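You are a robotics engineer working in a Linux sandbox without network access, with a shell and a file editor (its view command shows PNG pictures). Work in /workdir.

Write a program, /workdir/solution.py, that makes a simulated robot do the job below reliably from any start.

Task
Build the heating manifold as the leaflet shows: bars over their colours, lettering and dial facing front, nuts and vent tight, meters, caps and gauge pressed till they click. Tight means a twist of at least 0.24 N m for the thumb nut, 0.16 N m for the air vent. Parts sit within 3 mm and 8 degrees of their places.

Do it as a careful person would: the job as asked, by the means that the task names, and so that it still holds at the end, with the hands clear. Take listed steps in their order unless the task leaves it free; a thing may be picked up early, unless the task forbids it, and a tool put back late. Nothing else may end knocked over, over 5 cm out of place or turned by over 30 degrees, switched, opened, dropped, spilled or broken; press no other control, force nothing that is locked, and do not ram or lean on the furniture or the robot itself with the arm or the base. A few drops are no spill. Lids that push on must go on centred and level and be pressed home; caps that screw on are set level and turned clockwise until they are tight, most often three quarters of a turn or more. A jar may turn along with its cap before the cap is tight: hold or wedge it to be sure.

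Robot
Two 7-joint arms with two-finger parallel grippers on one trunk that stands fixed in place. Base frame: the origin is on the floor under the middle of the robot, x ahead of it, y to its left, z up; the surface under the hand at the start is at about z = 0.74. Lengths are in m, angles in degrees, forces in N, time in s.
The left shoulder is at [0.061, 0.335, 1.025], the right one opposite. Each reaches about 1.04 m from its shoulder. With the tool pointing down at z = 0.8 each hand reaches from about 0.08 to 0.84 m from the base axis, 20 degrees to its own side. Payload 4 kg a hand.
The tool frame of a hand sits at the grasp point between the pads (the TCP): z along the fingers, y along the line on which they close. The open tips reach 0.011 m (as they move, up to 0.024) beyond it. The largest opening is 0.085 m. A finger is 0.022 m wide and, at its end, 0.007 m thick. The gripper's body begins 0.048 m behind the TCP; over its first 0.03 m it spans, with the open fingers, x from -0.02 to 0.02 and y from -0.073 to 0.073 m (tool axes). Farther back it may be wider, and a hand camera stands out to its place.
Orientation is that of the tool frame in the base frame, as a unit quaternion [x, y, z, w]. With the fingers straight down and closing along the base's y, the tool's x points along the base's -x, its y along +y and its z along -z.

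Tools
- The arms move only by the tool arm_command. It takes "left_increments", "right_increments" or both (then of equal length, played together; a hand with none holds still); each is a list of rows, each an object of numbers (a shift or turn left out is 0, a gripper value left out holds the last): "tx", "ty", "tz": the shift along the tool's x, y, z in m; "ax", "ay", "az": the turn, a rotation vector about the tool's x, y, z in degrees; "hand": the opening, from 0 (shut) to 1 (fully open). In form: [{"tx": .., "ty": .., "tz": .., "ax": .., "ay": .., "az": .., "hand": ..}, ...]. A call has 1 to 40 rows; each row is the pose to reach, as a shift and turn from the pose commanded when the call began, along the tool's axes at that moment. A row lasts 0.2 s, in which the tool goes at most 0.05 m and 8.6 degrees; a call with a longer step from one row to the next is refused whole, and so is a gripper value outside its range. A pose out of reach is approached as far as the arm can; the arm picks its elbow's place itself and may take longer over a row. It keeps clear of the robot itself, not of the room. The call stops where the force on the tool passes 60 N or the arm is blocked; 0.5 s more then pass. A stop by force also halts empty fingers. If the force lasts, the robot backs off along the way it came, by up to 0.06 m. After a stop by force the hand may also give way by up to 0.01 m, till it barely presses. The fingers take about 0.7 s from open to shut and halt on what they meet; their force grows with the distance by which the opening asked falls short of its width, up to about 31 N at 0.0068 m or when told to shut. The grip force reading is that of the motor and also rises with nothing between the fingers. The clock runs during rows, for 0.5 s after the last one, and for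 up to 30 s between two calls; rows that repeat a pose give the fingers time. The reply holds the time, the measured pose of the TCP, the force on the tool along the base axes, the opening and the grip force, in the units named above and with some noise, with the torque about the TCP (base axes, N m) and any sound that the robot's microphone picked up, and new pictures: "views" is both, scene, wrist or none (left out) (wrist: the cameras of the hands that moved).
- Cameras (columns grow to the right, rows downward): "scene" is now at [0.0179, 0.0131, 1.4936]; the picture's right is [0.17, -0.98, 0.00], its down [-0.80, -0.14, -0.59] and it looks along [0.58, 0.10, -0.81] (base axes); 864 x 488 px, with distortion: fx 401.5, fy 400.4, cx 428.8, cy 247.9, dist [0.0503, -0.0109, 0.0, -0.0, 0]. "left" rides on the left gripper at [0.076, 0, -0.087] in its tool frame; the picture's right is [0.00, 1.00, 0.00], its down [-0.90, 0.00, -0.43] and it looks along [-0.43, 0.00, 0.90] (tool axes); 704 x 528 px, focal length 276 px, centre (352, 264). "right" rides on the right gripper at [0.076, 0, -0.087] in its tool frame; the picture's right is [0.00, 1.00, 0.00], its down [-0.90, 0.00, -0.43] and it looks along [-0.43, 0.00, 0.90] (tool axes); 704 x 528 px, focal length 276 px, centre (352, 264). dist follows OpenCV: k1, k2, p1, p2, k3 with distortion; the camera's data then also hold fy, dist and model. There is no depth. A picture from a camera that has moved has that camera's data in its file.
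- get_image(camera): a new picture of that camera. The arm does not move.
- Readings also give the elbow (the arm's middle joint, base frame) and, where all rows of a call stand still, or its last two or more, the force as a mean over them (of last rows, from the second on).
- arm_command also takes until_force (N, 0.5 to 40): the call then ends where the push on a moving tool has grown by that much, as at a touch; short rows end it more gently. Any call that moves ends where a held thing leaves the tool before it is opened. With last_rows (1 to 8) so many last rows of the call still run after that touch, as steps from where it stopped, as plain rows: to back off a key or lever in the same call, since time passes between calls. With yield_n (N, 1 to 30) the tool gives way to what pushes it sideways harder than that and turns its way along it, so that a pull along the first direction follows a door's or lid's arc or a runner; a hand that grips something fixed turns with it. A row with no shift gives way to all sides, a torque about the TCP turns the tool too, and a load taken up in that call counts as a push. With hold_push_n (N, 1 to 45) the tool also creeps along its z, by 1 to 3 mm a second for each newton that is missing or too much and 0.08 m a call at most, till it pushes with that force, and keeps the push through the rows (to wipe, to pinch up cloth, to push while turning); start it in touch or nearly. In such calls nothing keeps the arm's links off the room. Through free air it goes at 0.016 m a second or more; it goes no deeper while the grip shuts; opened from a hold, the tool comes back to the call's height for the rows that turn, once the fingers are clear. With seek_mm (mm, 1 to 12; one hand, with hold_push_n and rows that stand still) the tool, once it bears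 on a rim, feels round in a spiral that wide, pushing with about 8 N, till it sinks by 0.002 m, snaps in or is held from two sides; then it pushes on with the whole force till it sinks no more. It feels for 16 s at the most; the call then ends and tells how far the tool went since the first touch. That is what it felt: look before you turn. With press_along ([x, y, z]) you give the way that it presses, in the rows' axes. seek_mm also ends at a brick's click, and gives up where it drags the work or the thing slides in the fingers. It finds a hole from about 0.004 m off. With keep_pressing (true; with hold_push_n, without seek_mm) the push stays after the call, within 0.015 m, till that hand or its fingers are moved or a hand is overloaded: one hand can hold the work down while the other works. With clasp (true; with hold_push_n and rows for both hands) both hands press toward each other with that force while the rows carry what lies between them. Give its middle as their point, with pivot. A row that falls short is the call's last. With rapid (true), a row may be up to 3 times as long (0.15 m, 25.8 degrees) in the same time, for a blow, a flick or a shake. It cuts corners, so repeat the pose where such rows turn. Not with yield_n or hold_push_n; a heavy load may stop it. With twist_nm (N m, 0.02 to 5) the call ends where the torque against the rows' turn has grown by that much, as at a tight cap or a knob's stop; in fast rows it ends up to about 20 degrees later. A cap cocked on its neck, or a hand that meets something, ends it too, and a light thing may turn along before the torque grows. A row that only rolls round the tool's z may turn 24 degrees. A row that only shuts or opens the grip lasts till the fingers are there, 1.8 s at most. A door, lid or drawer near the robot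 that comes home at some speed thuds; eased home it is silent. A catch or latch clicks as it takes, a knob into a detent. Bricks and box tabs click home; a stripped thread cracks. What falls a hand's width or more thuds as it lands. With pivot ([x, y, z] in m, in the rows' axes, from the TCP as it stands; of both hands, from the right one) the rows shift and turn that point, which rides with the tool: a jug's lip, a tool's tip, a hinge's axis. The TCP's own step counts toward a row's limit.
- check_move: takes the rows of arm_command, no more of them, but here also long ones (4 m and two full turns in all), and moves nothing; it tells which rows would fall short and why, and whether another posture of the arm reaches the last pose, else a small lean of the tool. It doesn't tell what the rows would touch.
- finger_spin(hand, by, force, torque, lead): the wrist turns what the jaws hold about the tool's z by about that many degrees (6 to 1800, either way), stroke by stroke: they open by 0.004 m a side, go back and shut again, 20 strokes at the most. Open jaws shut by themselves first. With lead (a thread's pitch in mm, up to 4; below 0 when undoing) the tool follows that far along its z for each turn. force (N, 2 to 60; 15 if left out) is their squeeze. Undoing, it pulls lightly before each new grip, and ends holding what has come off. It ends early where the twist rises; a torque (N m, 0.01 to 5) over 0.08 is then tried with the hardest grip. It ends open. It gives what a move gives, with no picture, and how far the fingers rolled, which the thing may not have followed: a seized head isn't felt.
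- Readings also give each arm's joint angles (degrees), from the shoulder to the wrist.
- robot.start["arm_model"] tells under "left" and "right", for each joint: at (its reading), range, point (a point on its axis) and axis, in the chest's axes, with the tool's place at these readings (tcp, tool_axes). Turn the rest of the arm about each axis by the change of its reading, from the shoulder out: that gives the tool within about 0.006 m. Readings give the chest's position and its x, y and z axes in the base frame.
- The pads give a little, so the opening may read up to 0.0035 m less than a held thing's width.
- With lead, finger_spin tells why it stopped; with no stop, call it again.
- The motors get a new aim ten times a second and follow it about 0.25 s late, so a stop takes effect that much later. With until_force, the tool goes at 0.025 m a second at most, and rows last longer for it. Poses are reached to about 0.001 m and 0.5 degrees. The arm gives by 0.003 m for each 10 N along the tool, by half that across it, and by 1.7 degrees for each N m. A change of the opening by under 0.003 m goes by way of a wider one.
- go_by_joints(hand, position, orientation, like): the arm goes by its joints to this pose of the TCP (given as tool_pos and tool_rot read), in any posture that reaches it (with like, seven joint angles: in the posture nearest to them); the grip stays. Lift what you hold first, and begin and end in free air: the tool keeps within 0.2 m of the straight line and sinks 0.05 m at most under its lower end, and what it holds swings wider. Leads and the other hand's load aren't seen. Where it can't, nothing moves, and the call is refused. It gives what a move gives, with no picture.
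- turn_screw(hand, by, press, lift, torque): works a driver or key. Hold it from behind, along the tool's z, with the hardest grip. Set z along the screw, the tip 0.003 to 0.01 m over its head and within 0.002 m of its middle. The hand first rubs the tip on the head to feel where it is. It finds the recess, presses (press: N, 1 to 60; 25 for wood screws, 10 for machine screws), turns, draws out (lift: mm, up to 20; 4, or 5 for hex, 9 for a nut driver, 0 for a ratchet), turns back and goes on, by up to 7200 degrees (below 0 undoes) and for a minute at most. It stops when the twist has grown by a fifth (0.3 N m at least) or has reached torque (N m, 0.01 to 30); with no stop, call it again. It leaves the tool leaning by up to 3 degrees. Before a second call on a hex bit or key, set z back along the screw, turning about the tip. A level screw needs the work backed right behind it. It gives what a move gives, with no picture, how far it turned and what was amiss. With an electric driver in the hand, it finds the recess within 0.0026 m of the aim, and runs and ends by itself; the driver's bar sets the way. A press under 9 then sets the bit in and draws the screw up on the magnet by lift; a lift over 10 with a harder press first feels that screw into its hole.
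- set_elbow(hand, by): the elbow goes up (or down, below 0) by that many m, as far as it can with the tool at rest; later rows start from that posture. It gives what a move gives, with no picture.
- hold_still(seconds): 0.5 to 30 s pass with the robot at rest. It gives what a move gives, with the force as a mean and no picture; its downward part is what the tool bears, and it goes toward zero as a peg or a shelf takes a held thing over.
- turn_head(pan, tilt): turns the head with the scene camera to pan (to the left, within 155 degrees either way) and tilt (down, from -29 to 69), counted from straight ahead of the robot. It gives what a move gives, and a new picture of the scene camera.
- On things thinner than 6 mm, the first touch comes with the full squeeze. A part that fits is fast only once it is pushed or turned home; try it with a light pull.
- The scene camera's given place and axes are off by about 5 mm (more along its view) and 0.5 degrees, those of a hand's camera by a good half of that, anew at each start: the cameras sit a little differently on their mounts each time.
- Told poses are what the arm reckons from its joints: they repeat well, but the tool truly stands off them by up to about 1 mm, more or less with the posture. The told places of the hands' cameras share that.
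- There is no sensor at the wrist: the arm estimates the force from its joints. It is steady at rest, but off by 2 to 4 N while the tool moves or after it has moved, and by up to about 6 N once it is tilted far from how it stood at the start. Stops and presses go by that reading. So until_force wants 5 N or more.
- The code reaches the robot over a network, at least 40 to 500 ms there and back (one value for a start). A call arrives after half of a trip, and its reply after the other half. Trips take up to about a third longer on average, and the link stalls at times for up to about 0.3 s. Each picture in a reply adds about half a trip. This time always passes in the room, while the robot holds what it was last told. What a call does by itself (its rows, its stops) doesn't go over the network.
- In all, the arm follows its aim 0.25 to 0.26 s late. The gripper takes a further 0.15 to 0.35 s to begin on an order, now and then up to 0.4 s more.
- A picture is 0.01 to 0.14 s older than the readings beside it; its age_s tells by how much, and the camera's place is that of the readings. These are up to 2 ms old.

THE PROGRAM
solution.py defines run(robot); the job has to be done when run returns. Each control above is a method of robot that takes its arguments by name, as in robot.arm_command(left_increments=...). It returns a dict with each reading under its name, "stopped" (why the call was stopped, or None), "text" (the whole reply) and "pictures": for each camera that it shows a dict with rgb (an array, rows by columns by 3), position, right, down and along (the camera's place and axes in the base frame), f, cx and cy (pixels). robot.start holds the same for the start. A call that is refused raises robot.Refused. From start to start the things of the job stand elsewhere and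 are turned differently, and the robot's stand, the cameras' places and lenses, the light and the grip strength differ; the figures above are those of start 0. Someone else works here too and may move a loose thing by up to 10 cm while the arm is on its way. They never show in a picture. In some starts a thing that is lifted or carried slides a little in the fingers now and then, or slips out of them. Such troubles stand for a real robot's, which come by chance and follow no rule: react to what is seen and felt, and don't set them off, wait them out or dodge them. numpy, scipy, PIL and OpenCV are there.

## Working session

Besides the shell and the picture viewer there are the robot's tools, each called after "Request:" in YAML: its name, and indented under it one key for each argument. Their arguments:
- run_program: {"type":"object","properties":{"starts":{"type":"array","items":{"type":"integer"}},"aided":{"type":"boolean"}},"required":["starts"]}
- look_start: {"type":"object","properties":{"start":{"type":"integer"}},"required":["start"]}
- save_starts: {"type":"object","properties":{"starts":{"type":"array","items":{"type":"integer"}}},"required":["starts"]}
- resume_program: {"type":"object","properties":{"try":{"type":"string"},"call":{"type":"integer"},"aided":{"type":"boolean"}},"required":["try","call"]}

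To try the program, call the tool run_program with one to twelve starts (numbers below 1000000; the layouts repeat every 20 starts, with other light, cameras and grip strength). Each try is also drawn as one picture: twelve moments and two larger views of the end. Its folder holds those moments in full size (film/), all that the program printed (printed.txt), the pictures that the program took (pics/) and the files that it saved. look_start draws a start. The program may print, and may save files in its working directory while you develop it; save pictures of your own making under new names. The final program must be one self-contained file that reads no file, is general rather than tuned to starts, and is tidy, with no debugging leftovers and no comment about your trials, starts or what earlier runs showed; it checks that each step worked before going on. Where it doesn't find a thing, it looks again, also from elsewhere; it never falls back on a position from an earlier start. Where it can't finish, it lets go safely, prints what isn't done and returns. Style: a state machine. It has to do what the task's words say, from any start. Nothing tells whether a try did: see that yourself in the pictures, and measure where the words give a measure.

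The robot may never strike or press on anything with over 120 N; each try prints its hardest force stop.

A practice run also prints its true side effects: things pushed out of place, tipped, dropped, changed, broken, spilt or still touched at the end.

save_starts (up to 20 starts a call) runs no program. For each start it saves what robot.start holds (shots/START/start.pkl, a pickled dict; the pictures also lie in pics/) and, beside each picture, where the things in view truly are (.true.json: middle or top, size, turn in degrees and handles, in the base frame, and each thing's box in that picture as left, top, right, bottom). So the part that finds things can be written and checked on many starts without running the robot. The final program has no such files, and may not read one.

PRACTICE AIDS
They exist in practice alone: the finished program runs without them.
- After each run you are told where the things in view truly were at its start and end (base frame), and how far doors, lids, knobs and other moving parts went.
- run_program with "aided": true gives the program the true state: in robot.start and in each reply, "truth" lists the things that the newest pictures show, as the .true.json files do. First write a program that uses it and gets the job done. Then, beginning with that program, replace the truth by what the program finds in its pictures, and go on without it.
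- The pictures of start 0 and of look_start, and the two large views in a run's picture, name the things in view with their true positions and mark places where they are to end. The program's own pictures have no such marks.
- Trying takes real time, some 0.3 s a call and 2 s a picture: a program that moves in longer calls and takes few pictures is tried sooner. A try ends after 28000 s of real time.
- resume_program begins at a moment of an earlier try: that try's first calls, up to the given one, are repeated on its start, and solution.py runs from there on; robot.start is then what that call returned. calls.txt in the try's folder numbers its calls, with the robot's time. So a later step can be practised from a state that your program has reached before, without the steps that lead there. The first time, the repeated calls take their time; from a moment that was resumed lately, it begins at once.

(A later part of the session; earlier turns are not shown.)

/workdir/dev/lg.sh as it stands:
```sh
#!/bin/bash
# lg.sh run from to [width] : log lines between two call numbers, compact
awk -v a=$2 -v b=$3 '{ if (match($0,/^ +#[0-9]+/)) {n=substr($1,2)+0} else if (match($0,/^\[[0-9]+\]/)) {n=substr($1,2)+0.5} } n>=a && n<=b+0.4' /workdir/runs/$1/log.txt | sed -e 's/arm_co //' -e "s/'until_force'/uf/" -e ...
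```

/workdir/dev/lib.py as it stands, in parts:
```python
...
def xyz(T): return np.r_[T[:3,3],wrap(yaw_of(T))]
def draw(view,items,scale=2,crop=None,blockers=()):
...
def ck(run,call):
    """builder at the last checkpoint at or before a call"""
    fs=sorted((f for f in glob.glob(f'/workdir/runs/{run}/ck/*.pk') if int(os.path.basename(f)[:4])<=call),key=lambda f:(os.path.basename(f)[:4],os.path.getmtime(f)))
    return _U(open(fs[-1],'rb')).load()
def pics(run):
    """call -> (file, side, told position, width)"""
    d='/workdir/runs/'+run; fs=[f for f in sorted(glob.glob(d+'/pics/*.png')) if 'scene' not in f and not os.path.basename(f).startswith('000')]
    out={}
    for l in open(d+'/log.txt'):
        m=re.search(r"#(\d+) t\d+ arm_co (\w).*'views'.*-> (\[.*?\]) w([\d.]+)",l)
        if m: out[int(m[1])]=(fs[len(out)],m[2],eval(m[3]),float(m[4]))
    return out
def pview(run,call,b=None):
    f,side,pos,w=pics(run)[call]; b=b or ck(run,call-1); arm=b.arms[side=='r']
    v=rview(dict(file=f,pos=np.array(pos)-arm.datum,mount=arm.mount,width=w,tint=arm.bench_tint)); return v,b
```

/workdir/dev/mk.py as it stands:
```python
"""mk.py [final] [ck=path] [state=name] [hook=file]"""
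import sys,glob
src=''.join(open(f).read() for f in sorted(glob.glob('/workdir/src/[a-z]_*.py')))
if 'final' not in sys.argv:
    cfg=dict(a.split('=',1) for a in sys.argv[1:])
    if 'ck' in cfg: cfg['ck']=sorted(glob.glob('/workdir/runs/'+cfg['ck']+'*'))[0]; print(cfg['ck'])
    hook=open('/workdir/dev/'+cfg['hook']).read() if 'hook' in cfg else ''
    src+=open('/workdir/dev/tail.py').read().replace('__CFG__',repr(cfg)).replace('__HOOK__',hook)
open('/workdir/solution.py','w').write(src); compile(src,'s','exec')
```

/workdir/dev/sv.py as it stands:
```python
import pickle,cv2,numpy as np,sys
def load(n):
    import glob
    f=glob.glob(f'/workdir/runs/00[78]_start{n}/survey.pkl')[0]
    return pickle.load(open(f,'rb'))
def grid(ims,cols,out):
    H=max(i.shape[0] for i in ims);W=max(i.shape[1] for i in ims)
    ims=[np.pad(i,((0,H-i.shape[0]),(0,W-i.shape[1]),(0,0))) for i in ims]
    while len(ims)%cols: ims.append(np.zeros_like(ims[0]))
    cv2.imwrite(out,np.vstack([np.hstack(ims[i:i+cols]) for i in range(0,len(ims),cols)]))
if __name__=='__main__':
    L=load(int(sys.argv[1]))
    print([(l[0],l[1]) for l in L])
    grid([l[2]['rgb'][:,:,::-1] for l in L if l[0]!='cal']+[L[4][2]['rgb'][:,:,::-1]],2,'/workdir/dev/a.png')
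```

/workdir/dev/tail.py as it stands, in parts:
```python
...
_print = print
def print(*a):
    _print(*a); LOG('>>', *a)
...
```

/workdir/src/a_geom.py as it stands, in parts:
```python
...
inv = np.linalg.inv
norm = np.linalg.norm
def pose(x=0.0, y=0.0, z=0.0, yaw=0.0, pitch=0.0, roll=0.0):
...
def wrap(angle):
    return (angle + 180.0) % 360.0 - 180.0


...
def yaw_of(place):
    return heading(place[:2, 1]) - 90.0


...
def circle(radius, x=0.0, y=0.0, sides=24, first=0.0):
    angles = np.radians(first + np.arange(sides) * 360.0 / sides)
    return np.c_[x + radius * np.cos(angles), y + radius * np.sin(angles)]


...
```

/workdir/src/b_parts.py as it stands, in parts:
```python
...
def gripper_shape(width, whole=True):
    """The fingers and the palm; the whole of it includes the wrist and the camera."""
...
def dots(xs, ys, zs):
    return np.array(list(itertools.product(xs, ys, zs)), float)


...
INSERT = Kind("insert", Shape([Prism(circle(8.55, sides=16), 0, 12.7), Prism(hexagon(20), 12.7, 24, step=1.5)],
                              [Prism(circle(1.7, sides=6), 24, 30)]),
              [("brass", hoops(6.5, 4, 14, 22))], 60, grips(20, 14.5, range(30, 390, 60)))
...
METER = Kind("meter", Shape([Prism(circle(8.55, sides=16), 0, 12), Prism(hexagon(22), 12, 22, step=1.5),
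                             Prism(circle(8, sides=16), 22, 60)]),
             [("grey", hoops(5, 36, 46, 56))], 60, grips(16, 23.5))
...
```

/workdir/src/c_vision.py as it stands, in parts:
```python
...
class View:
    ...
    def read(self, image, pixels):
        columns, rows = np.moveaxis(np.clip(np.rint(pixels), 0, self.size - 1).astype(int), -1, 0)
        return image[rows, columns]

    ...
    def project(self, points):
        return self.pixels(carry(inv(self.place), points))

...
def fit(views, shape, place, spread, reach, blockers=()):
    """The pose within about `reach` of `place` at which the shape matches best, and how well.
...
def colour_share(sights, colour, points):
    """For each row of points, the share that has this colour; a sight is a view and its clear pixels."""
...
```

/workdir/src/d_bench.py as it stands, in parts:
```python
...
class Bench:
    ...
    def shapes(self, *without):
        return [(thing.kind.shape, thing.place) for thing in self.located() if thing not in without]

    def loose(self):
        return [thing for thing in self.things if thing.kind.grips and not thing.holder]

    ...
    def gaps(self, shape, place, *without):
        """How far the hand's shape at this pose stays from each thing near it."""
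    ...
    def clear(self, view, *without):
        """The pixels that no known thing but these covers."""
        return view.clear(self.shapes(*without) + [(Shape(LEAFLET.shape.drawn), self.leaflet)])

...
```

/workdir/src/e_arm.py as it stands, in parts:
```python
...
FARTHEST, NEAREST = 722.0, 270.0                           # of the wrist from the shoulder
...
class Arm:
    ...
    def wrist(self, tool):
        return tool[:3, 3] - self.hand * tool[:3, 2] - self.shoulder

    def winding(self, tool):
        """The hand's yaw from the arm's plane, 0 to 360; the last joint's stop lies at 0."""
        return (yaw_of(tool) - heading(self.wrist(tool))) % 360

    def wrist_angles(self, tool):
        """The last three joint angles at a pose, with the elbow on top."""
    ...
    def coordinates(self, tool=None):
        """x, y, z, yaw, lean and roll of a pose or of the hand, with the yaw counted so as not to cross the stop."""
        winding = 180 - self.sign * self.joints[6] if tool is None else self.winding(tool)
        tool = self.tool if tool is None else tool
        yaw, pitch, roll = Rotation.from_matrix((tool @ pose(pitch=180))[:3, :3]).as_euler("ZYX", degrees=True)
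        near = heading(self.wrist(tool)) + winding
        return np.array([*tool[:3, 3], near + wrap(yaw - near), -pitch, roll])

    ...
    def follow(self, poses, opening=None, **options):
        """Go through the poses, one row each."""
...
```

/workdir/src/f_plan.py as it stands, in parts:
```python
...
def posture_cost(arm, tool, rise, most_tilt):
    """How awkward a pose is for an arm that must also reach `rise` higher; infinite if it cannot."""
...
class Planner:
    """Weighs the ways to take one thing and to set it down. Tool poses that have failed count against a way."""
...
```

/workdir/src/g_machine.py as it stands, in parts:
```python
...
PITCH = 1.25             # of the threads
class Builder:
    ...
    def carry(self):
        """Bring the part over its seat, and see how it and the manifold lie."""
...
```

```bash
cd /workdir && grep -h " finger " runs/014_start*/log.txt -B1 | grep -v "^--" | grep " finger " | sed -e "s/n0 {'by.*lead': 1.25} -> //" -e "s/F\[[^]]*\]//" -e "s/{'fingers rolled'//" -e "s/'strokes'//" -e 's/finger//' -e 's/, /,/g' | awk '{$1=$1};1' | cut -c1-130 | head -90
```

```text
#116 t348 l [608.9,181.2,853.9] w47.4 j3,7 -44,162 ey371 : 910.0,: 6}
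#117 t410 l [609.2,181.3,852.1] w47.4 j3,7 -46,162 ey379 : 720.0,: 5}
#118 t475 l [608.7,181.6,850.8] w47.4 j3,7 -10,29 ey285 the twist at the wrist rose to the torque asked for : 552.0,: 6}
#142 t585 r [622.6,-69.2,854.8] w47.7 j3,7 36,-159 ey-113 : 890.0,: 6}
#143 t646 r [623.1,-68.6,853.8] w47.7 j3,7 34,-160 ey-116 : 720.0,: 5}
#144 t713 r [623.1,-69.1,853.2] w47.4 j3,7 -9,9 ey-220 the twist at the wrist rose to the torque asked for : 578.0,: 6}
#259 t1035 l [664.5,-16.7,867.7] w46.1 j3,7 -24,156 ey177 : 870.0,: 6}
#260 t1101 l [664.2,-16.3,864.6] w46.1 j3,7 -1,7 ey149 the twist at the wrist rose to the torque asked for : 553.0,: 6}
#99 t316 l [477.2,107.7,852.4] w46.7 j3,7 -57,168 ey362 : 930.0,: 6}
#100 t378 l [477.4,107.2,850.0] w46.7 j3,7 -58,166 ey366 : 720.0,: 5}
#101 t443 l [476.9,107.4,847.9] w46.7 j3,7 -14,22 ey254 the twist at the wrist rose to the torque asked for : 541.0,: 6}
#125 t551 l [704.3,5.8,851.0] w47.4 j3,7 -19,154 ey183 : 880.0,: 6}
#126 t612 l [704.9,5.3,847.8] w46.7 j3,7 -18,155 ey181 : 720.0,: 5}
#127 t677 l [704.3,5.9,846.2] w46.7 j3,7 0,9 ey163 the twist at the wrist rose to the torque asked for : 553.0,: 6}
#240 t1036 l [678.0,67.2,867.5] w46.1 j3,7 -30,161 ey244 : 890.0,: 6}
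#241 t1092 l [678.4,66.6,866.4] w46.7 j3,7 -20,108 ey226 the twist at the wrist rose to the torque asked for : 502.0,: 5}
#101 t302 r [456.1,-126.4,854.7] w47.7 j3,7 56,-175 ey-86 : 930.0,: 6}
#102 t362 r [456.6,-126.3,853.1] w47.7 j3,7 56,-176 ey-81 : 720.0,: 5}
#103 t430 r [456.7,-126.2,850.8] w48.1 j3,7 47,-156 ey-111 the twist at the wrist rose to the torque asked for : 528.0,: 6}
#135 t550 r [684.2,-24.5,854.8] w47.3 j3,7 24,-155 ey-135 : 880.0,: 6}
#136 t610 r [683.6,-23.9,852.2] w47.3 j3,7 22,-156 ey-134 : 720.0,: 5}
#137 t678 r [684.4,-24.1,851.9] w46.8 j3,7 -5,17 ey-174 the twist at the wrist rose to the torque asked for : 578.0,: 6}
#98 t281 l [529.8,163.6,852.9] w46.7 j3,7 -56,170 ey403 : 930.0,: 6}
#99 t342 l [528.8,164.2,851.5] w46.0 j3,7 -56,170 ey403 : 720.0,: 5}
#100 t398 l [529.3,163.8,849.3] w46.7 j3,7 -51,153 ey388 the twist at the wrist rose to the torque asked for : 513.0,: 5}
#127 t508 l [287.5,100.1,852.7] w47.3 j3,7 -77,171 ey361 : 950.0,: 6}
#128 t569 l [287.4,100.2,849.8] w47.5 j3,7 -77,169 ey362 : 720.0,: 5}
#129 t625 l [287.0,100.1,847.4] w47.3 j3,7 -60,108 ey328 the twist at the wrist rose to the torque asked for : 502.0,: 5}
#242 t903 l [347.2,68.7,867.8] w45.5 j3,7 -70,171 ey347 : 950.0,: 6}
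#243 t957 l [347.4,69.2,866.6] w46.0 j3,7 -41,75 ey288 the twist at the wrist rose to the torque asked for : 476.0,: 5}
#128 t377 r [490.2,-159.6,857.9] w47.3 j3,7 58,-175 ey-91 : 940.0,: 6}
#129 t437 r [490.4,-159.9,855.8] w47.3 j3,7 57,-175 ey-92 : 720.0,: 5}
#130 t493 r [490.1,-159.8,854.0] w47.3 j3,7 39,-126 ey-149 the twist at the wrist rose to the torque asked for : 502.0,: 5}
#155 t597 l [495.2,90.7,854.4] w47.6 j3,7 -57,166 ey353 : 920.0,: 6}
#156 t657 l [495.4,90.9,852.7] w47.6 j3,7 -57,166 ey358 : 720.0,: 5}
#157 t722 l [495.0,91.0,851.1] w47.3 j3,7 -18,34 ey259 the twist at the wrist rose to the torque asked for : 553.0,: 6}
#263 t987 l [448.6,42.8,869.4] w45.6 j3,7 -62,171 ey329 : 920.0,: 6}
#264 t1041 l [448.0,42.8,868.2] w45.9 j3,7 -42,99 ey285 the twist at the wrist rose to the torque asked for : 502.0,: 5}
#98 t279 l [568.0,165.8,854.4] w47.2 j3,7 -48,166 ey382 : 920.0,: 6}
#99 t340 l [568.0,165.6,853.3] w47.2 j3,7 -50,165 ey383 : 720.0,: 5}
#100 t404 l [567.7,166.0,851.9] w47.2 j3,7 -10,25 ey277 the twist at the wrist rose to the torque asked for : 553.0,: 6}
#125 t515 r [576.9,-84.5,852.8] w47.6 j3,7 38,-161 ey-108 : 910.0,: 6}
#126 t576 r [576.1,-84.7,849.9] w47.2 j3,7 41,-170 ey-99 : 730.0,: 5}
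#127 t632 r [577.4,-83.8,848.0] w46.8 j3,7 34,-144 ey-116 the twist at the wrist rose to the torque asked for : 507.0,: 5}
#236 t907 r [620.0,-33.5,867.8] w47.2 j3,7 31,-157 ey-111 : 910.0,: 6}
#237 t962 r [619.8,-33.3,865.6] w47.2 j3,7 16,-94 ey-144 the twist at the wrist rose to the torque asked for : 502.0,: 5}
#111 t353 l [476.3,236.9,853.1] w47.1 j3,7 -62,176 ey470 : 940.0,: 6}
#112 t414 l [476.0,236.9,851.3] w46.8 j3,7 -62,175 ey467 : 720.0,: 5}
#113 t470 l [476.6,236.5,850.7] w46.8 j3,7 -49,119 ey424 the twist at the wrist rose to the torque asked for : 502.0,: 5}
#139 t582 l [423.4,-8.0,853.2] w45.9 j3,7 -58,161 ey278 : 920.0,: 6}
#140 t642 l [423.4,-7.8,850.5] w46.8 j3,7 -59,162 ey279 : 720.0,: 5}
#141 t709 l [423.4,-7.6,849.4] w45.9 j3,7 -19,27 ey201 the twist at the wrist rose to the torque asked for : 547.0,: 6}
#250 t1024 r [478.7,31.3,871.4] w45.9 j3,7 40,-171 ey-64 : 920.0,: 6}
#251 t1080 r [478.3,31.2,871.9] w46.8 j3,7 18,-98 ey-112 the twist at the wrist rose to the torque asked for : 502.0,: 5}
#93 t307 l [625.8,81.0,857.0] w47.5 j3,7 -39,156 ey293 : 890.0,: 6}
#94 t368 l [627.0,80.5,855.3] w47.5 j3,7 -42,165 ey295 : 730.0,: 5}
#95 t435 l [626.3,80.7,853.5] w47.2 j3,7 -12,40 ey233 the twist at the wrist rose to the torque asked for : 553.0,: 6}
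#120 t554 r [635.3,-169.0,853.6] w47.5 j3,7 41,-167 ey-144 : 910.0,: 6}
#121 t615 r [635.3,-169.0,850.5] w47.5 j3,7 39,-159 ey-149 : 710.0,: 5}
#122 t683 r [635.3,-169.2,849.4] w46.9 j3,7 8,-46 ey-229 the twist at the wrist rose to the torque asked for : 573.0,: 6}
#228 t975 r [678.1,-118.4,867.0] w45.5 j3,7 31,-159 ey-154 : 920.0,: 6}
#229 t1031 r [678.3,-118.2,864.8] w45.9 j3,7 14,-80 ey-190 the twist at the wrist rose to the torque asked for : 502.0,: 5}
#130 t388 r [597.8,-160.2,855.4] w47.3 j3,7 43,-162 ey-130 : 910.0,: 6}
#131 t448 r [598.4,-159.9,854.5] w47.3 j3,7 42,-163 ey-130 : 720.0,: 5}
#132 t516 r [597.7,-160.3,853.6] w46.7 j3,7 15,-66 ey-207 : 608.0,: 6}
#133 t583 r [597.4,-159.0,854.4] w47.6 j3,7 24,-97 ey-183 : 368.0,: 8}
#134 t595 r [597.6,-159.0,854.7] w47.6 j3,7 26,-104 ey-176 the twist at the wrist rose to the torque asked for : 2.0,: 2}
#159 t700 l [573.9,87.7,855.4] w48.1 j3,7 -47,162 ey323 : 910.0,: 6}
#160 t761 l [573.6,88.3,855.8] w47.6 j3,7 -48,162 ey328 : 720.0,: 5}
#161 t832 l [574.3,89.0,856.0] w47.3 j3,7 -32,96 ey290 : 646.0,: 6}
#162 t892 l [574.1,87.5,856.7] w47.3 j3,7 -110,176 ey366 : 441.0,: 5}
#163 t903 l [550.6,135.0,825.0] w48.4 j3,7 -87,-5 ey394 the force on the tool passed its limit at 60 N (the readings are from afte
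#215 t1046 l [571.9,87.9,858.1] w47.6 j3,7 3,-26 ey202 the twist at the wrist rose to the torque asked for {'stops so far': '1,the
#216 t1117 l [572.8,88.2,859.4] w47.6 j3,7 -34,104 ey290 {'stops so far': '1,the hardest at 60 N','fingers rolled': 534.0,: 8}
#217 t1189 l [573.7,87.6,864.0] w0.0 j3,7 9,-42 ey186 the grip shut on nothing {'stops so far': '1,the hardest at 60 N','fingers r
#229 t1238 l [572.5,88.2,856.6] w47.6 j3,7 -13,28 ey242 the twist at the wrist rose to the torque asked for {'stops so far': '1,th
#230 t1301 l [572.1,88.0,858.5] w47.3 j3,7 -28,79 ey280 {'stops so far': '1,the hardest at 60 N','fingers rolled': 508.0,: 7}
#231 t1357 l [572.2,88.2,859.2] w46.7 j3,7 -23,66 ey271 the twist at the wrist rose to the torque asked for {'stops so far': '1,th
#232 t1420 l [572.3,88.3,860.6] w47.6 j3,7 -50,165 ey334 {'stops so far': '1,the hardest at 60 N','fingers rolled': 651.0,: 6}
#233 t1438 l [574.3,91.1,864.0] w0.0 j3,7 -7,10 ey231 the grip shut on nothing {'stops so far': '1,the hardest at 60 N','fingers r
#246 t1539 r [572.6,89.8,854.9] w47.6 j3,7 25,-156 ey-66 {'stops so far': '1,the hardest at 60 N','fingers rolled': 700.0,: 8}
#247 t1602 r [572.4,89.0,855.3] w46.7 j3,7 -3,-20 ey-113 the twist at the wrist rose to the torque asked for {'stops so far': '1,t
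#248 t1631 r [571.3,88.5,855.6] w47.6 j3,7 -3,-20 ey-114 the twist at the wrist rose to the torque asked for {'stops so far': '1,t
#353 t1898 l [532.7,34.6,870.9] w46.7 j3,7 -49,159 ey292 {'stops so far': '1,the hardest at 60 N','fingers rolled': 900.0,: 6}
#354 t1953 l [532.9,34.7,870.5] w46.1 j3,7 -34,101 ey262 the twist at the wrist rose to the torque asked for {'stops so far': '1,t
```

```bash
cd /workdir && for s in 100 104 107 112; do echo == $s; grep "lacking" runs/014_start$s/log.txt | sed 's/cpu.*//' | uniq -c | cut -c1-150; done; a=$(grep -E "^\[[0-9]+\] .*meter 1" runs/014_start100/log.txt | head -1 | tr -d '[' | cut -d']' -f1); dev/lg.sh 014_start100 $a $((a+12)) 170;  grep -B3 -A12 "search strap 2" runs/014_start104/log.txt | cut -c1-170
```

```text
== 100
     13       lacking ['collar'] missing [] leaflet [791.8, 37.2] datum [np.float64(-0.5), np.float64(-0.1)] 
      9       lacking [] missing [] leaflet [791.8, 37.2] datum [np.float64(-0.5), np.float64(-0.1)] 
== 104
     11       lacking ['thumb nut'] missing [] leaflet [798.3, -53.4] datum [np.float64(0.5), np.float64(3.0)] 
      2       lacking [] missing [] leaflet [798.3, -53.4] datum [np.float64(0.5), np.float64(3.0)] 
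== 107
      8       lacking ['thumb nut', 'insert'] missing [] leaflet [834.7, 13.3] datum [np.float64(-0.8), np.float64(0.2)] 
      4       lacking ['insert'] missing [] leaflet [834.7, 13.3] datum [np.float64(-0.8), np.float64(0.2)] 
      1       lacking [] missing [] leaflet [834.7, 13.3] datum [np.float64(-0.8), np.float64(0.2)] 
== 112
     10       lacking ['thumb nut'] missing [] leaflet [835.6, -44.9] datum [np.float64(-0.8), np.float64(-0.8)] 
      1       lacking [] missing [] leaflet [835.6, -44.9] datum [np.float64(-0.8), np.float64(-0.8)] 
#264 t1106 l n1 pic -> [663.7,-16,917] w85.1 F[1.1,-1.1,0.5] j3,7 -1,7   
[264] inspect air vent
match air vent [-0.6,1,2.4,-0]
[264] choose air vent
plan meter 1 right meter [735.9,-201.4,745,-63.2,0] hand yaw 207 lean -0  cpu 0.1
[264] approach meter 1
#265 t1110 l n16 -> [348.2,436.4,1067.5] w85.1 F[1.3,-2,0.5] j3,7 15,20   
#266 t1114 r n16 pic -> [735.1,-201.2,852.3] w84.8 F[-2.2,-2.8,1.2] j3,7 5,18   
match meter None
#267 t1116 r n3 pic -> [736.3,-202,904.1] w84.8 F[-2.6,-0.3,0.6] j3,7 5,17   
match meter None
>> meter 1: the meter is not where it was
plan meter 1 right meter [735.9,-201.4,745,-63.2,0] hand yaw 207 lean -0  cpu 0.1
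[267] choose meter 1
[267] search meter 1
#268 t1118 r n5 pic -> [735.1,-201.5,910.4] w84.8 F[-2.1,-1.1,0.3] j3,7 7,4   
match meter [-0.1,-0.3,-0,-0.1]
lacking [] missing [] leaflet [791.8,37.2] datum [np.float64(-0.5),np.float64(-0.1)] cpu 0.8
[268] choose meter 1
plan meter 1 right meter [735.8,-201.4,745,-63.2,0] hand yaw 207 lean -0  cpu 0.1
[268] approach meter 1
#269 t1120 r n4 pic -> [736.2,-201.2,854.8] w84.8 F[-1.6,-2.4,1.1] j3,7 4,17   
match meter None
#270 t1121 r n3 pic -> [735.5,-201.3,904] w84.8 F[-2,0,0.4] j3,7 4,18   
match meter None
>> meter 1: the meter is not where it was
plan meter 1 right meter [735.8,-201.4,745,-63.2,0] hand yaw 207 lean -0  cpu 0.1
[270] choose meter 1
[270] search meter 1
#271 t1123 r n5 pic -> [735.5,-201,909.3] w84.8 F[-1.3,-1.7,0.5] j3,7 8,5   
match meter [-0.2,-0.4,-0,-1.2]
lacking [] missing [] leaflet [791.8,37.2] datum [np.float64(-0.5),np.float64(-0.1)] cpu 0.9
[271] choose meter 1
plan meter 1 right meter [735.6,-201.5,745,-63.2,0] hand yaw 207 lean -0  cpu 0.1
[271] approach meter 1
#272 t1126 r n4 pic -> [735.4,-201.9,854.7] w84.8 F[-1.1,-1.6,0.8] j3,7 5,18   
match meter None
#273 t1127 r n3 pic -> [735.9,-201.5,904.2] w84.8 F[-1.2,-1.4,-0.5] j3,7 5,17   
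match meter None
>> meter 1: the meter is not where it was
plan meter 1 right meter [735.6,-201.5,745,-63.2,0] hand yaw 207 lean -0  cpu 0.1
[273] choose meter 1
[273] search meter 1
#274 t1129 r n5 pic -> [735.3,-202.2,909.3] w84.8 F[-1,0.7,1] j3,7 7,4   
match meter [-0.2,-0.4,-0,-0.4]
lacking [] missing [] leaflet [791.8,37.2] datum [np.float64(-0.5),np.float64(-0.1)] cpu 0.8
[274] choose meter 1
plan meter 1 right meter [735.5,-201.5,745,-63.2,0] hand yaw 207 lean 0  cpu 0.1
[274] approach meter 1
#275 t1132 r n4 pic -> [736,-200.9,854.6] w84.8 F[-1.2,-3.2,2.8] j3,7 4,18   
match meter None
#276 t1133 r n3 pic -> [735.1,-201.7,904.3] w84.8 F[-2.6,-1,1] j3,7 4,18   
match meter None
>> meter 1: the meter is not where it was
plan meter 1 right meter [735.5,-201.5,745,-63.2,0] hand yaw 207 lean 0  cpu 0.1
[93] inspect strap 1
     match strap [1.0, -0.1, -0.7, 0.6]
[93] choose strap 1
[93] search strap 2
   #94 t246 arm_co r n10 {'views': 'wrist'} -> [558.0, -53.5, 902.4] w85.3 F[-1.0, 0.0, -0.6] j3,7 3,3 ey-218   
      lacking [] missing [] leaflet [798.3, -53.4] datum [np.float64(0.5), np.float64(3.0)] cpu 0.4
[94] choose strap 2
     plan strap 2 left strap [591.5, 199.4, 740.0, 63.5, 0.0] hand yaw 243 lean 0  cpu 0.0
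[94] approach strap 2
   #95 t250 arm_co r n14 {} -> [348.9, -453.7, 1072.7] w85.3 F[0.6, 0.7, -0.1] j3,7 23,24 ey-336   
   #96 t254 arm_co l n15 {'views': 'wrist'} -> [590.4, 198.0, 803.8] w85.3 F[-1.1, 0.3, -0.4] j3,7 7,-72 ey240   
     plan strap 2 left strap [590.0, 199.5, 740.0, 63.2, 0.0] hand yaw 243 lean 0  cpu 0.4
[96] grasp strap 2
   #97 t256 arm_co l n1 {} -> [590.4, 199.3, 803.8] w33.7 F[-0.8, -0.2, -0.1] j3,7 7,-72 ey241   
   #98 t257 arm_co l n2 {} -> [589.9, 199.3, 785.0] w33.7 F[-0.2, 0.1, -0.1] j3,7 7,-71 ey241   
   #99 t259 arm_co l n5 {'until_force': 12} -> [590.1, 199.3, 767.3] w33.7 F[0.4, -0.4, -0.3] j3,7 7,-71 ey239   
```

```bash
cd /workdir && cat > dev/t16.py <<'E'
exec(open('/workdir/dev/lib.py').read())
run='014_start100'; ims=[]
P=pics(run); print(len(P), len(glob.glob('/workdir/runs/'+run+'/pics/*.png')))
for call in (266,267,268):
    v,B=pview(run,call,ck(run,264)); b=B.bench; th=B.plan.thing
    for yaw in (0,20,-20):
        p,q=fit([v],METER.shape,th.place@pose(yaw=yaw),(3,3,0,6),4,b.shapes(th))
        print(call,yaw,xyz(inv(th.place)@p),q,colour_share([(v,v.clear())],'grey',carry(p,METER.paint[0][1])))
    im=draw(v,[(METER.shape,th.place)],4,25); ims.append(cv2.resize(im,(400,400)))
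    logs=np.log(cv2.GaussianBlur(np.float32(v.rgb),(0,0),0.7)+4); t=logs[...,::2]-logs[...,1:2]-v.bench_tint
    print(v.bench_tint,v.read(t,v.project(carry(th.place,METER.paint[0][1])))[::2].T)
sheet(ims,3,'pics/m.png')
E
python3 dev/t16.py
```

```text
125 129
266 0 [-0.1  -0.1  -0.   -0.36] 0.80238736 0.2916666666666667
266 20 [-0.07  0.45 -0.   17.1 ] 0.627176 0.2916666666666667
266 -20 [ -0.17   0.34  -0.   -15.58] 0.6719411 0.2916666666666667
[ 0.19 -0.3 ] [[-0.06 -0.02 -0.06  0.13  0.01  0.02  0.06  0.03 -0.07  0.12 -0.09 -0.11]
 [ 0.    0.07 -0.05  0.22  0.16  0.11  0.19  0.24  0.19  0.23  0.19  0.2 ]]
267 0 [-0.17 -0.59 -0.   -0.52] 0.78511155 0.375
267 20 [-0.13 -0.05 -0.   18.15] 0.63627756 0.20833333333333334
267 -20 [ -0.28  -0.41  -0.   -20.48] 0.6184323 0.25
[ 0.19 -0.3 ] [[-0.05  0.01 -0.02  0.07  0.02 -0.01  0.03  0.04 -0.02  0.13 -0.03 -0.11]
 [ 0.01 -0.04 -0.03  0.24  0.17  0.1   0.17  0.25  0.2   0.24  0.22  0.2 ]]
268 0 [-0.26 -0.44 -0.    0.04] 0.8222087 0.5
268 20 [-0.22 -0.27 -0.   16.1 ] 0.72267616 0.5
268 -20 [ -0.43  -0.24  -0.   -14.71] 0.6994487 0.5
[ 0.19 -0.3 ] [[-0.04 -0.03  0.06  0.04 -0.01  0.03  0.01  0.01 -0.02  0.1  -0.04 -0.1 ]
 [ 0.04  0.02  0.11  0.26  0.1   0.09  0.18  0.24  0.14  0.19  0.22  0.2 ]]
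```

View /workdir/pics/m.png

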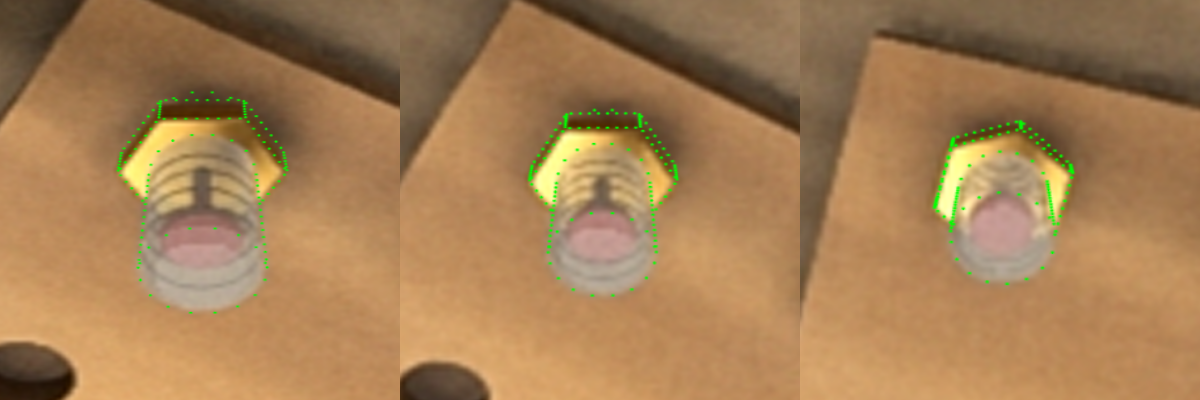

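```bash
cd /workdir && cat > dev/t17.py <<'E'
exec(open('/workdir/dev/lib.py').read())
B=ck('014_start102',170); b=B.bench; print(B.job.name, xyz(b.leaflet))
for t in b.things:
    if not t.holder or t.holder is b.rack: print(t.kind.name,xyz(t.place))
th=[t for t in b.loose() if t.kind is INSERT][0]
P=Planner(b,B.arms,th,[]); arm=B.arms[1]
for g in INSERT.grips:
    tool=th.place@g.place; c=arm.coordinates(tool)
    if norm(arm.wrist(tool))<FARTHEST+40:
        print(c[3:5].round(),'wrist %.0f'%norm(arm.wrist(tool)),'wind %.0f'%arm.winding(tool),np.round(arm.wrist_angles(tool)),'pc %.1f'%posture_cost(arm,tool,15,8),b.gaps(gripper_shape(g.opening),tool,th).round(), carry(tool,gripper_shape(g.opening).corners)[:,2].min().round())
import json
for s in range(20):
    d=json.load(open(glob.glob(f'/workdir/shots/{s}/pics/*scene*.true.json')[0])); T=d['things'] if isinstance(d,dict) else d
    br=[t for t in T if 'bracket' in t['name']]
    if br:
        c=1000*np.array(br[0]['centre']); y=br[0]['yaw']; pl=pose(*c[:2],740,y)
        out=[]
        for x in (125,-125):
            p=carry(pl,[x,0,0]); out.append(min(norm(p[:2]-[61,s_*335]) for s_ in (1,-1)))
        print(s,c[:2].round(),round(y),np.round(out),end=' | ')
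E
python3 dev/t17.py
```

```text
insert 3 [835.64 -92.38 740.     0.  ]
bracket [570.22 -74.7  739.49  24.4 ]
rack [ 757.72 -420.9   740.    -88.19]
stand [794.98 257.61 740.   -89.94]
stand [723.38 257.61 740.   -89.96]
meter [ 786.86 -329.94  745.    -58.19]
meter [ 788.75 -389.91  745.    -58.19]
meter [ 790.65 -449.88  745.    -58.19]
gauge [ 792.54 -509.85  745.    -88.19]
air vent [ 728.58 -511.87  745.    -88.19]
collar [ 540.69 -568.7   740.     -0.  ]
insert [ 889.25 -390.61  740.      9.16]
cap [ 644.28 -412.13  740.     -0.  ]
cap [ 658.27 -495.54  740.     -0.  ]
cap [ 690.5  -252.62  740.      0.  ]
collar [ 497.48 -345.16  740.      0.  ]
collar [ 524.43 -413.66  740.      0.  ]
[39. 20.] wrist 751 wind 49 [ 16.  68. 127.] pc 64.6 [-5. 31. 39. 30. 18. 11. 52.] 755.0
[39. 30.] wrist 717 wind 52 [ 27.  61. 118.] pc 4.3 [ -5.  29.  38.  19.   4.   0.  34.  76.  84. 146.] 755.0
[159. -20.] wrist 723 wind 160 [-7. 62. 22.] pc 1.7 [-1. 35. 50. 38. 31. 57. 90.] 755.0
[159. -30.] wrist 673 wind 159 [-17.  37.  32.] pc 0.5 [ -0.  32.  37.  26.  24.  56.  86. 121. 120. 114.] 755.0
[219. -20.] wrist 751 wind 229 [ 16.  68. -53.] pc 60.9 [-5. 31. 39. 30. 45. 64. 99.] 755.0
[219. -30.] wrist 717 wind 232 [ 27.  61. -62.] pc 1.5 [ -5.  29.  38.  19.  32.  49.  79. 129. 127. 146.] 755.0
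[339.  20.] wrist 723 wind 340 [  -7.   62. -158.] pc inf [-1. 35. 18. 24. 31. 57. 90.] 755.0
[339.  30.] wrist 673 wind 339 [ -17.   37. -148.] pc inf [ -0.  32.   3.  14.  24.  56.  86.  77. 109.  72.] 755.0
0 [616.  57.] -87 [622. 569.] | 1 [591.  57.] -24 [723. 474.] | 2 [570. -75.] 24 [696. 447.] | 3 [408. 132.] -165 [326. 498.] | 4 [492. -35.] 88 [500. 461.] | 5 [572.  41.] -88 [573. 534.] | 6 [577.  62.] -92 [579. 541.] | 7 [450. 115.] -102 [489. 426.] | 8 [480.  28.] 39 [564. 429.] | 9 [549.  49.] 67 [563. 515.] | 10 [630. -44.] -88 [597. 619.] | 11 [572.  59.] -91 [576. 535.] | 12 [586. -35.] 96 [568. 566.] | 13 [609.   8.] -88 [594. 580.] | 14 [596.  45.] 157 [484. 730.] | 15 [557.  49.] -89 [561. 519.] | 16 [646.  -7.] -89 [621. 622.] | 17 [580.  68.] -90 [589. 538.] | 18 [518.  76.] -168 [440. 624.] | 19 [ 496. -115.] -23 [576. 418.] | 
```

```bash
cd /workdir && cat > dev/t16.py <<'E'
exec(open('/workdir/dev/lib.py').read())
ims=[]
for run in ('014_start102','014_start101','014_start107','014_start110'):
    B=ck(run,40); b=B.bench
    P=pics(run); calls=sorted(P); 
    for call in (calls[1],):
        v,_=pview(run,call,B)
        im=cv2.resize(v.rgb[:,:,::-1],None,fx=2,fy=2,interpolation=cv2.INTER_CUBIC).copy()
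        for z in (0,62):
            for u in v.project(carry(b.leaflet,dots([72],range(-700,0,10),[z]))): cv2.circle(im,tuple(np.int32(2*u+0.5)),1,(0,255,0),-1)
        ims.append(im[250:700,200:1300]); print(xyz(b.leaflet))
sheet(ims,1,'pics/m.png')
E
python3 dev/t16.py
```

```text
[835.64 -92.38 740.     0.  ]
[835.53  32.59 740.     0.  ]
[834.7  13.3 740.    0. ]
[839.84 -51.7  740.     0.  ]
```

View /workdir/pics/m.png

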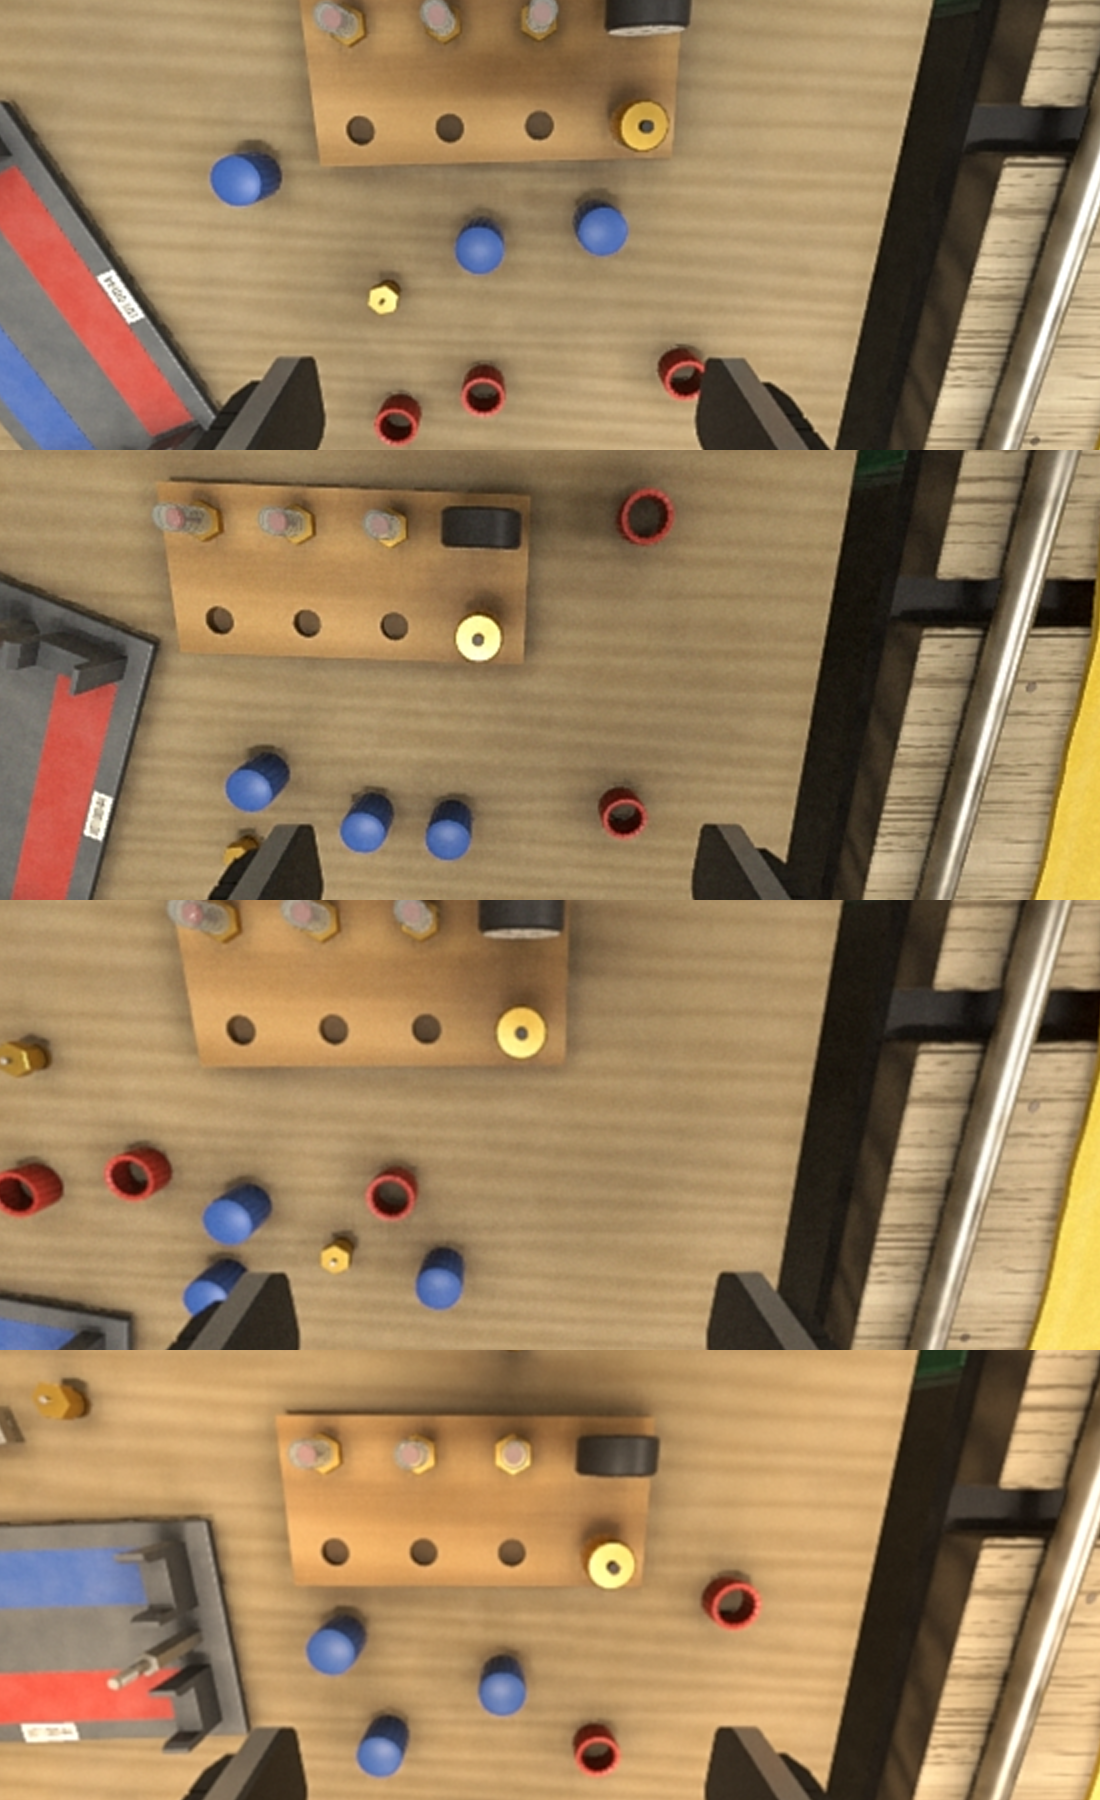

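```bash
cd /workdir && sed -i 's/im\[250:700,200:1300\]/im[0:300,200:1200]/; s/,.014_start110.)/)/' dev/t16.py && python3 dev/t16.py
```

```text
[835.64 -92.38 740.     0.  ]
[835.53  32.59 740.     0.  ]
[834.7  13.3 740.    0. ]
```

View /workdir/pics/m.png

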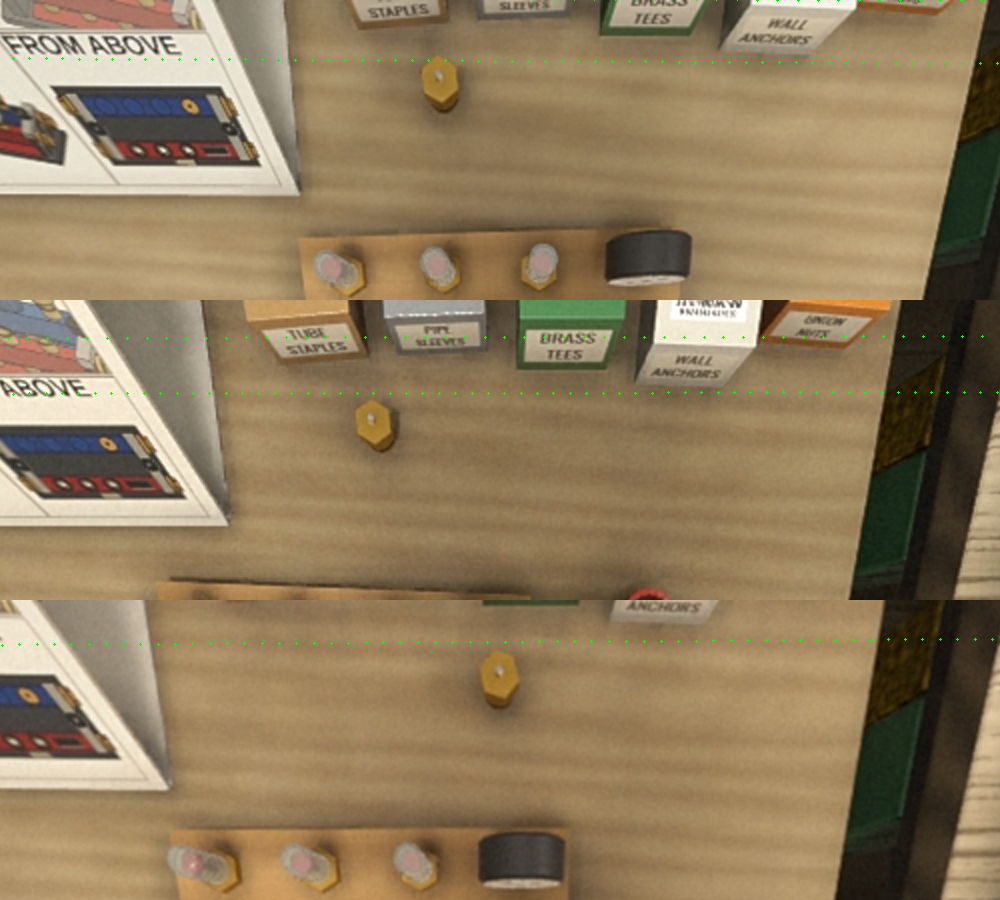

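```bash
cd /workdir && cat > dev/h1.py <<'E'
def experiment(self):
    arm, plan = self.arm, self.plan
    arm.read(self.robot.start)
    place, grip = plan.thing.place, plan.grip
    def tell(tag):
        r = arm.reply; t = r.get('truth'); nut = ''
        if t:
            things = t['things'] if isinstance(t, dict) and 'things' in t else t
            if isinstance(things, dict): things = [x for v in things.values() for x in (v['things'] if isinstance(v, dict) else v)]
            nut = [(x['centre'][2], x['yaw']) for x in things if 'nut' in x['name'] and norm(1000 * np.array(x['centre'][:2]) - place[:2, 3]) < 10][:1]
        _print(tag, 't%.1f' % r['time_s'], 'yaw %.1f' % wrap(yaw_of(arm.tool) - yaw_of(place @ grip.place)), 'Tz', r[arm.side + '_ft_torque'][2], 'F', r[arm.side + '_ft_force'], 'ff', r[arm.side + '_finger_force'], 'w%.1f' % arm.width, nut, (r['stopped'] or '')[:60], r.get('heard') or '')
    tell('start')
    turned, here = 0, 0
    for n in range(13):
        sunk = min(7.3, turned * PITCH / 360)
        at = lambda yaw: place @ pose(z=-sunk, yaw=yaw) @ grip.place
        arm.follow([arm.tool] + [at(y) for y in np.linspace(here, 104, int((104 - here) / 8) + 2)[1:]], grip.width + 9)
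        if n < 2: tell('back')
        arm.follow([arm.tool] + [at(y) for y in range(96, -105, -8)], grip.width - 2.5, twist_nm=0.12, **({'views': 'wrist'} if n in (0, 5) or n > 8 else {}))
        tell('turn'); here = wrap(yaw_of(arm.tool) - yaw_of(place @ grip.place)); turned += 104 - here
        if arm.reply['stopped'] and n > 5: break
    _print('turned', turned)
    arm.follow([arm.tool] + [at(y) for y in np.linspace(here, 60, int(abs(60 - here) / 8) + 2)[1:]], grip.width + 9); tell('back')
    arm.grip(0); tell('shut')
    here = 60
    for tw in (0.15, 0.12, 0.1, 0.1):
        arm.follow([at(here - y) for y in np.arange(1, 31)], twist_nm=tw, views='wrist'); tell('tw%.2f' % tw)
        here = wrap(yaw_of(arm.tool) - yaw_of(place @ grip.place))
        arm.call('hold_still', seconds=0.6); tell('still')
    raise StopIteration
Builder.experiment = experiment
E
ls runs/014_start112/ck | grep tighten; python3 dev/mk.py ck=014_start112/ck/0129_tighten state=experiment hook=h1.py
```

```text
0129_tighten.pk
0158_tighten.pk
0214_tighten.pk
0228_tighten.pk
0245_tighten.pk
0352_tighten.pk
/workdir/runs/014_start112/ck/0129_tighten.pk
```

Request:
resume_program:
  try: "014_start112"
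  call: 129
  aided: true

```text
start 112: the program ran to its end; ended at 420 s after 30 calls; force stops 0; side effects: mf nut is still touched; picture: runs/015_start112/film.png
truly, at the start (base frame, m): manifold bracket middle [0.586, -0.035, 0.789], turned 96.0 degrees; red manifold bar middle [0.798, 0.319, 0.78], turned -90.0 degrees; blue manifold bar middle [0.726, 0.319, 0.78], turned -90.0 degrees; clamp strap middle [0.536, 0.161, 0.748], turned 82.0 degrees; clamp strap middle [0.493, 0.268, 0.748], turned 107.0 degrees; red lock collar middle [0.742, -0.543, 0.752], turned 0.0 degrees; valve insert middle [0.454, -0.419, 0.755], turned 8.0 degrees; red lock collar middle [0.515, -0.478, 0.752], turned -126.0 degrees; valve insert middle [0.838, -0.34, 0.755], turned 11.0 degrees; red lock collar middle [0.807, -0.503, 0.752], turned 109.0 degrees; valve insert middle [0.428, -0.288, 0.755], turned 73.0 degrees; thumb nut middle [0.556, 0.377, 0.749], turned -125.0 degrees; thumb nut middle [0.661, 0.271, 0.749], turned 55.0 degrees; flow meter middle [0.758, -0.247, 0.775], turned -88.0 degrees; blue valve cap middle [0.557, -0.289, 0.759], turned 9.0 degrees; flow meter middle [0.76, -0.307, 0.775], turned -88.0 degrees
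truly, at the end (base frame, m): manifold bracket middle [0.586, -0.035, 0.789], turned 96.0 degrees; red manifold bar middle [0.631, -0.032, 0.794], turned 96.0 degrees; blue manifold bar middle [0.541, -0.04, 0.794], turned 96.0 degrees; clamp strap middle [0.599, -0.16, 0.814], turned -84.0 degrees; clamp strap middle [0.574, 0.089, 0.814], turned 96.0 degrees; red lock collar middle [0.742, -0.543, 0.752], turned 0.0 degrees; valve insert middle [0.454, -0.419, 0.755], turned 8.0 degrees; red lock collar middle [0.515, -0.478, 0.752], turned -126.0 degrees; valve insert middle [0.838, -0.34, 0.755], turned 11.0 degrees; red lock collar middle [0.807, -0.503, 0.752], turned 109.0 degrees; valve insert middle [0.428, -0.288, 0.755], turned 73.0 degrees; thumb nut middle [0.556, 0.377, 0.749], turned -125.0 degrees; thumb nut middle [0.598, -0.16, 0.835], turned -117.0 degrees; flow meter middle [0.758, -0.247, 0.775], turned -88.0 degrees; blue valve cap middle [0.557, -0.289, 0.759], turned 9.0 degrees; flow meter middle [0.76, -0.307, 0.775], turned -88.0 degrees
start t323.8 yaw 0.4 Tz 0.09 F [0.4, 0.9, -0.1] ff 21.2 w30.7 [(0.838, 7.0)]  
back t327.7 yaw 103.9 Tz 0.03 F [1.7, -0.1, -0.1] ff 0.0 w40.3 [(0.838, 7.0)]  
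turn t329.7 yaw 84.5 Tz 0.05 F [0.6, 0.1, 0.6] ff 9.6 w31.9 [(0.838, -13.0)] stopped in row 5 (right hand): the torque grew by the amount 
back t331.4 yaw 104.4 Tz 0.07 F [0.5, 0.9, 0.2] ff 0.1 w40.0 [(0.838, -13.0)]  
turn t338.5 yaw -103.9 Tz 0.16 F [-1.2, -0.7, 1.2] ff 7.6 w30.7 [(0.838, 141.0)]  
turn t348.8 yaw 53.9 Tz 0.06 F [0.9, 1.9, -0.1] ff 7.8 w30.7 [(0.837, 90.0)] stopped in row 9 (right hand): the torque grew by the amount 
turn t355.1 yaw 58.5 Tz -0.12 F [1.2, -0.1, -0.2] ff 9.4 w31.6 [(0.837, 45.0)] stopped in row 8 (right hand): the torque grew by the amount 
turn t363.0 yaw -23.4 Tz 0.01 F [1.2, 0.4, -1.9] ff 7.3 w30.7 [(0.837, -78.0)] stopped in row 19 (right hand): the torque grew by the amoun 
turn t370.8 yaw 37.7 Tz 0.07 F [0.6, 1.0, 0.3] ff 9.6 w31.6 [(0.837, -144.0)] stopped in row 10 (right hand): the torque grew by the amoun 
turn t382.2 yaw -104.4 Tz -0.02 F [-1.7, -0.5, 0.9] ff 11.0 w31.9 [(0.836, 9.0)]  
turn t393.2 yaw 34.7 Tz -0.05 F [1.6, 1.0, 0.4] ff 9.4 w31.9 [(0.836, -60.0)] stopped in row 11 (right hand): the torque grew by the amoun 
turned 794.3885197241556
back t395.3 yaw 60.3 Tz 0.01 F [0.9, 1.9, -0.4] ff 0.1 w40.3 [(0.836, -60.0)]  
shut t396.5 yaw 60.3 Tz -0.02 F [-0.2, 1.9, 0.0] ff 20.4 w31.6 [(0.836, -60.0)]  
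tw0.15 t401.5 yaw 46.6 Tz 0.12 F [-0.5, 0.6, 0.5] ff 20.9 w31.6 [(0.836, -73.0)] stopped in row 14 (right hand): the torque grew by the amoun 
still t402.9 yaw 46.6 Tz 0.15 F [0.1, 0.7, 0.4] ff 20.9 w31.6 [(0.836, -73.0)]  
tw0.12 t411.1 yaw 16.9 Tz 0.0 F [2.6, 1.1, 0.6] ff 20.3 w31.6 [(0.836, -102.0)]  
still t412.4 yaw 16.9 Tz -0.07 F [3.0, 0.9, -1.6] ff 20.7 w31.3 [(0.836, -102.0)]  
tw0.10 t413.7 yaw 14.9 Tz -0.02 F [0.6, 1.0, 0.7] ff 20.5 w31.3 [(0.836, -104.0)] stopped in row 3 (right hand): the torque grew by the amount 
still t415.0 yaw 14.9 Tz -0.02 F [1.9, 1.2, 1.0] ff 20.7 w31.3 [(0.836, -104.0)]  
tw0.10 t419.0 yaw 1.8 Tz 0.07 F [-0.2, 1.1, 0.2] ff 20.9 w31.3 [(0.835, -117.0)] stopped in row 15 (right hand): the torque grew by the amoun 
still t420.3 yaw 1.9 Tz 0.06 F [0.7, 1.2, 0.1] ff 20.8 w31.3 [(0.835, -117.0)]
```

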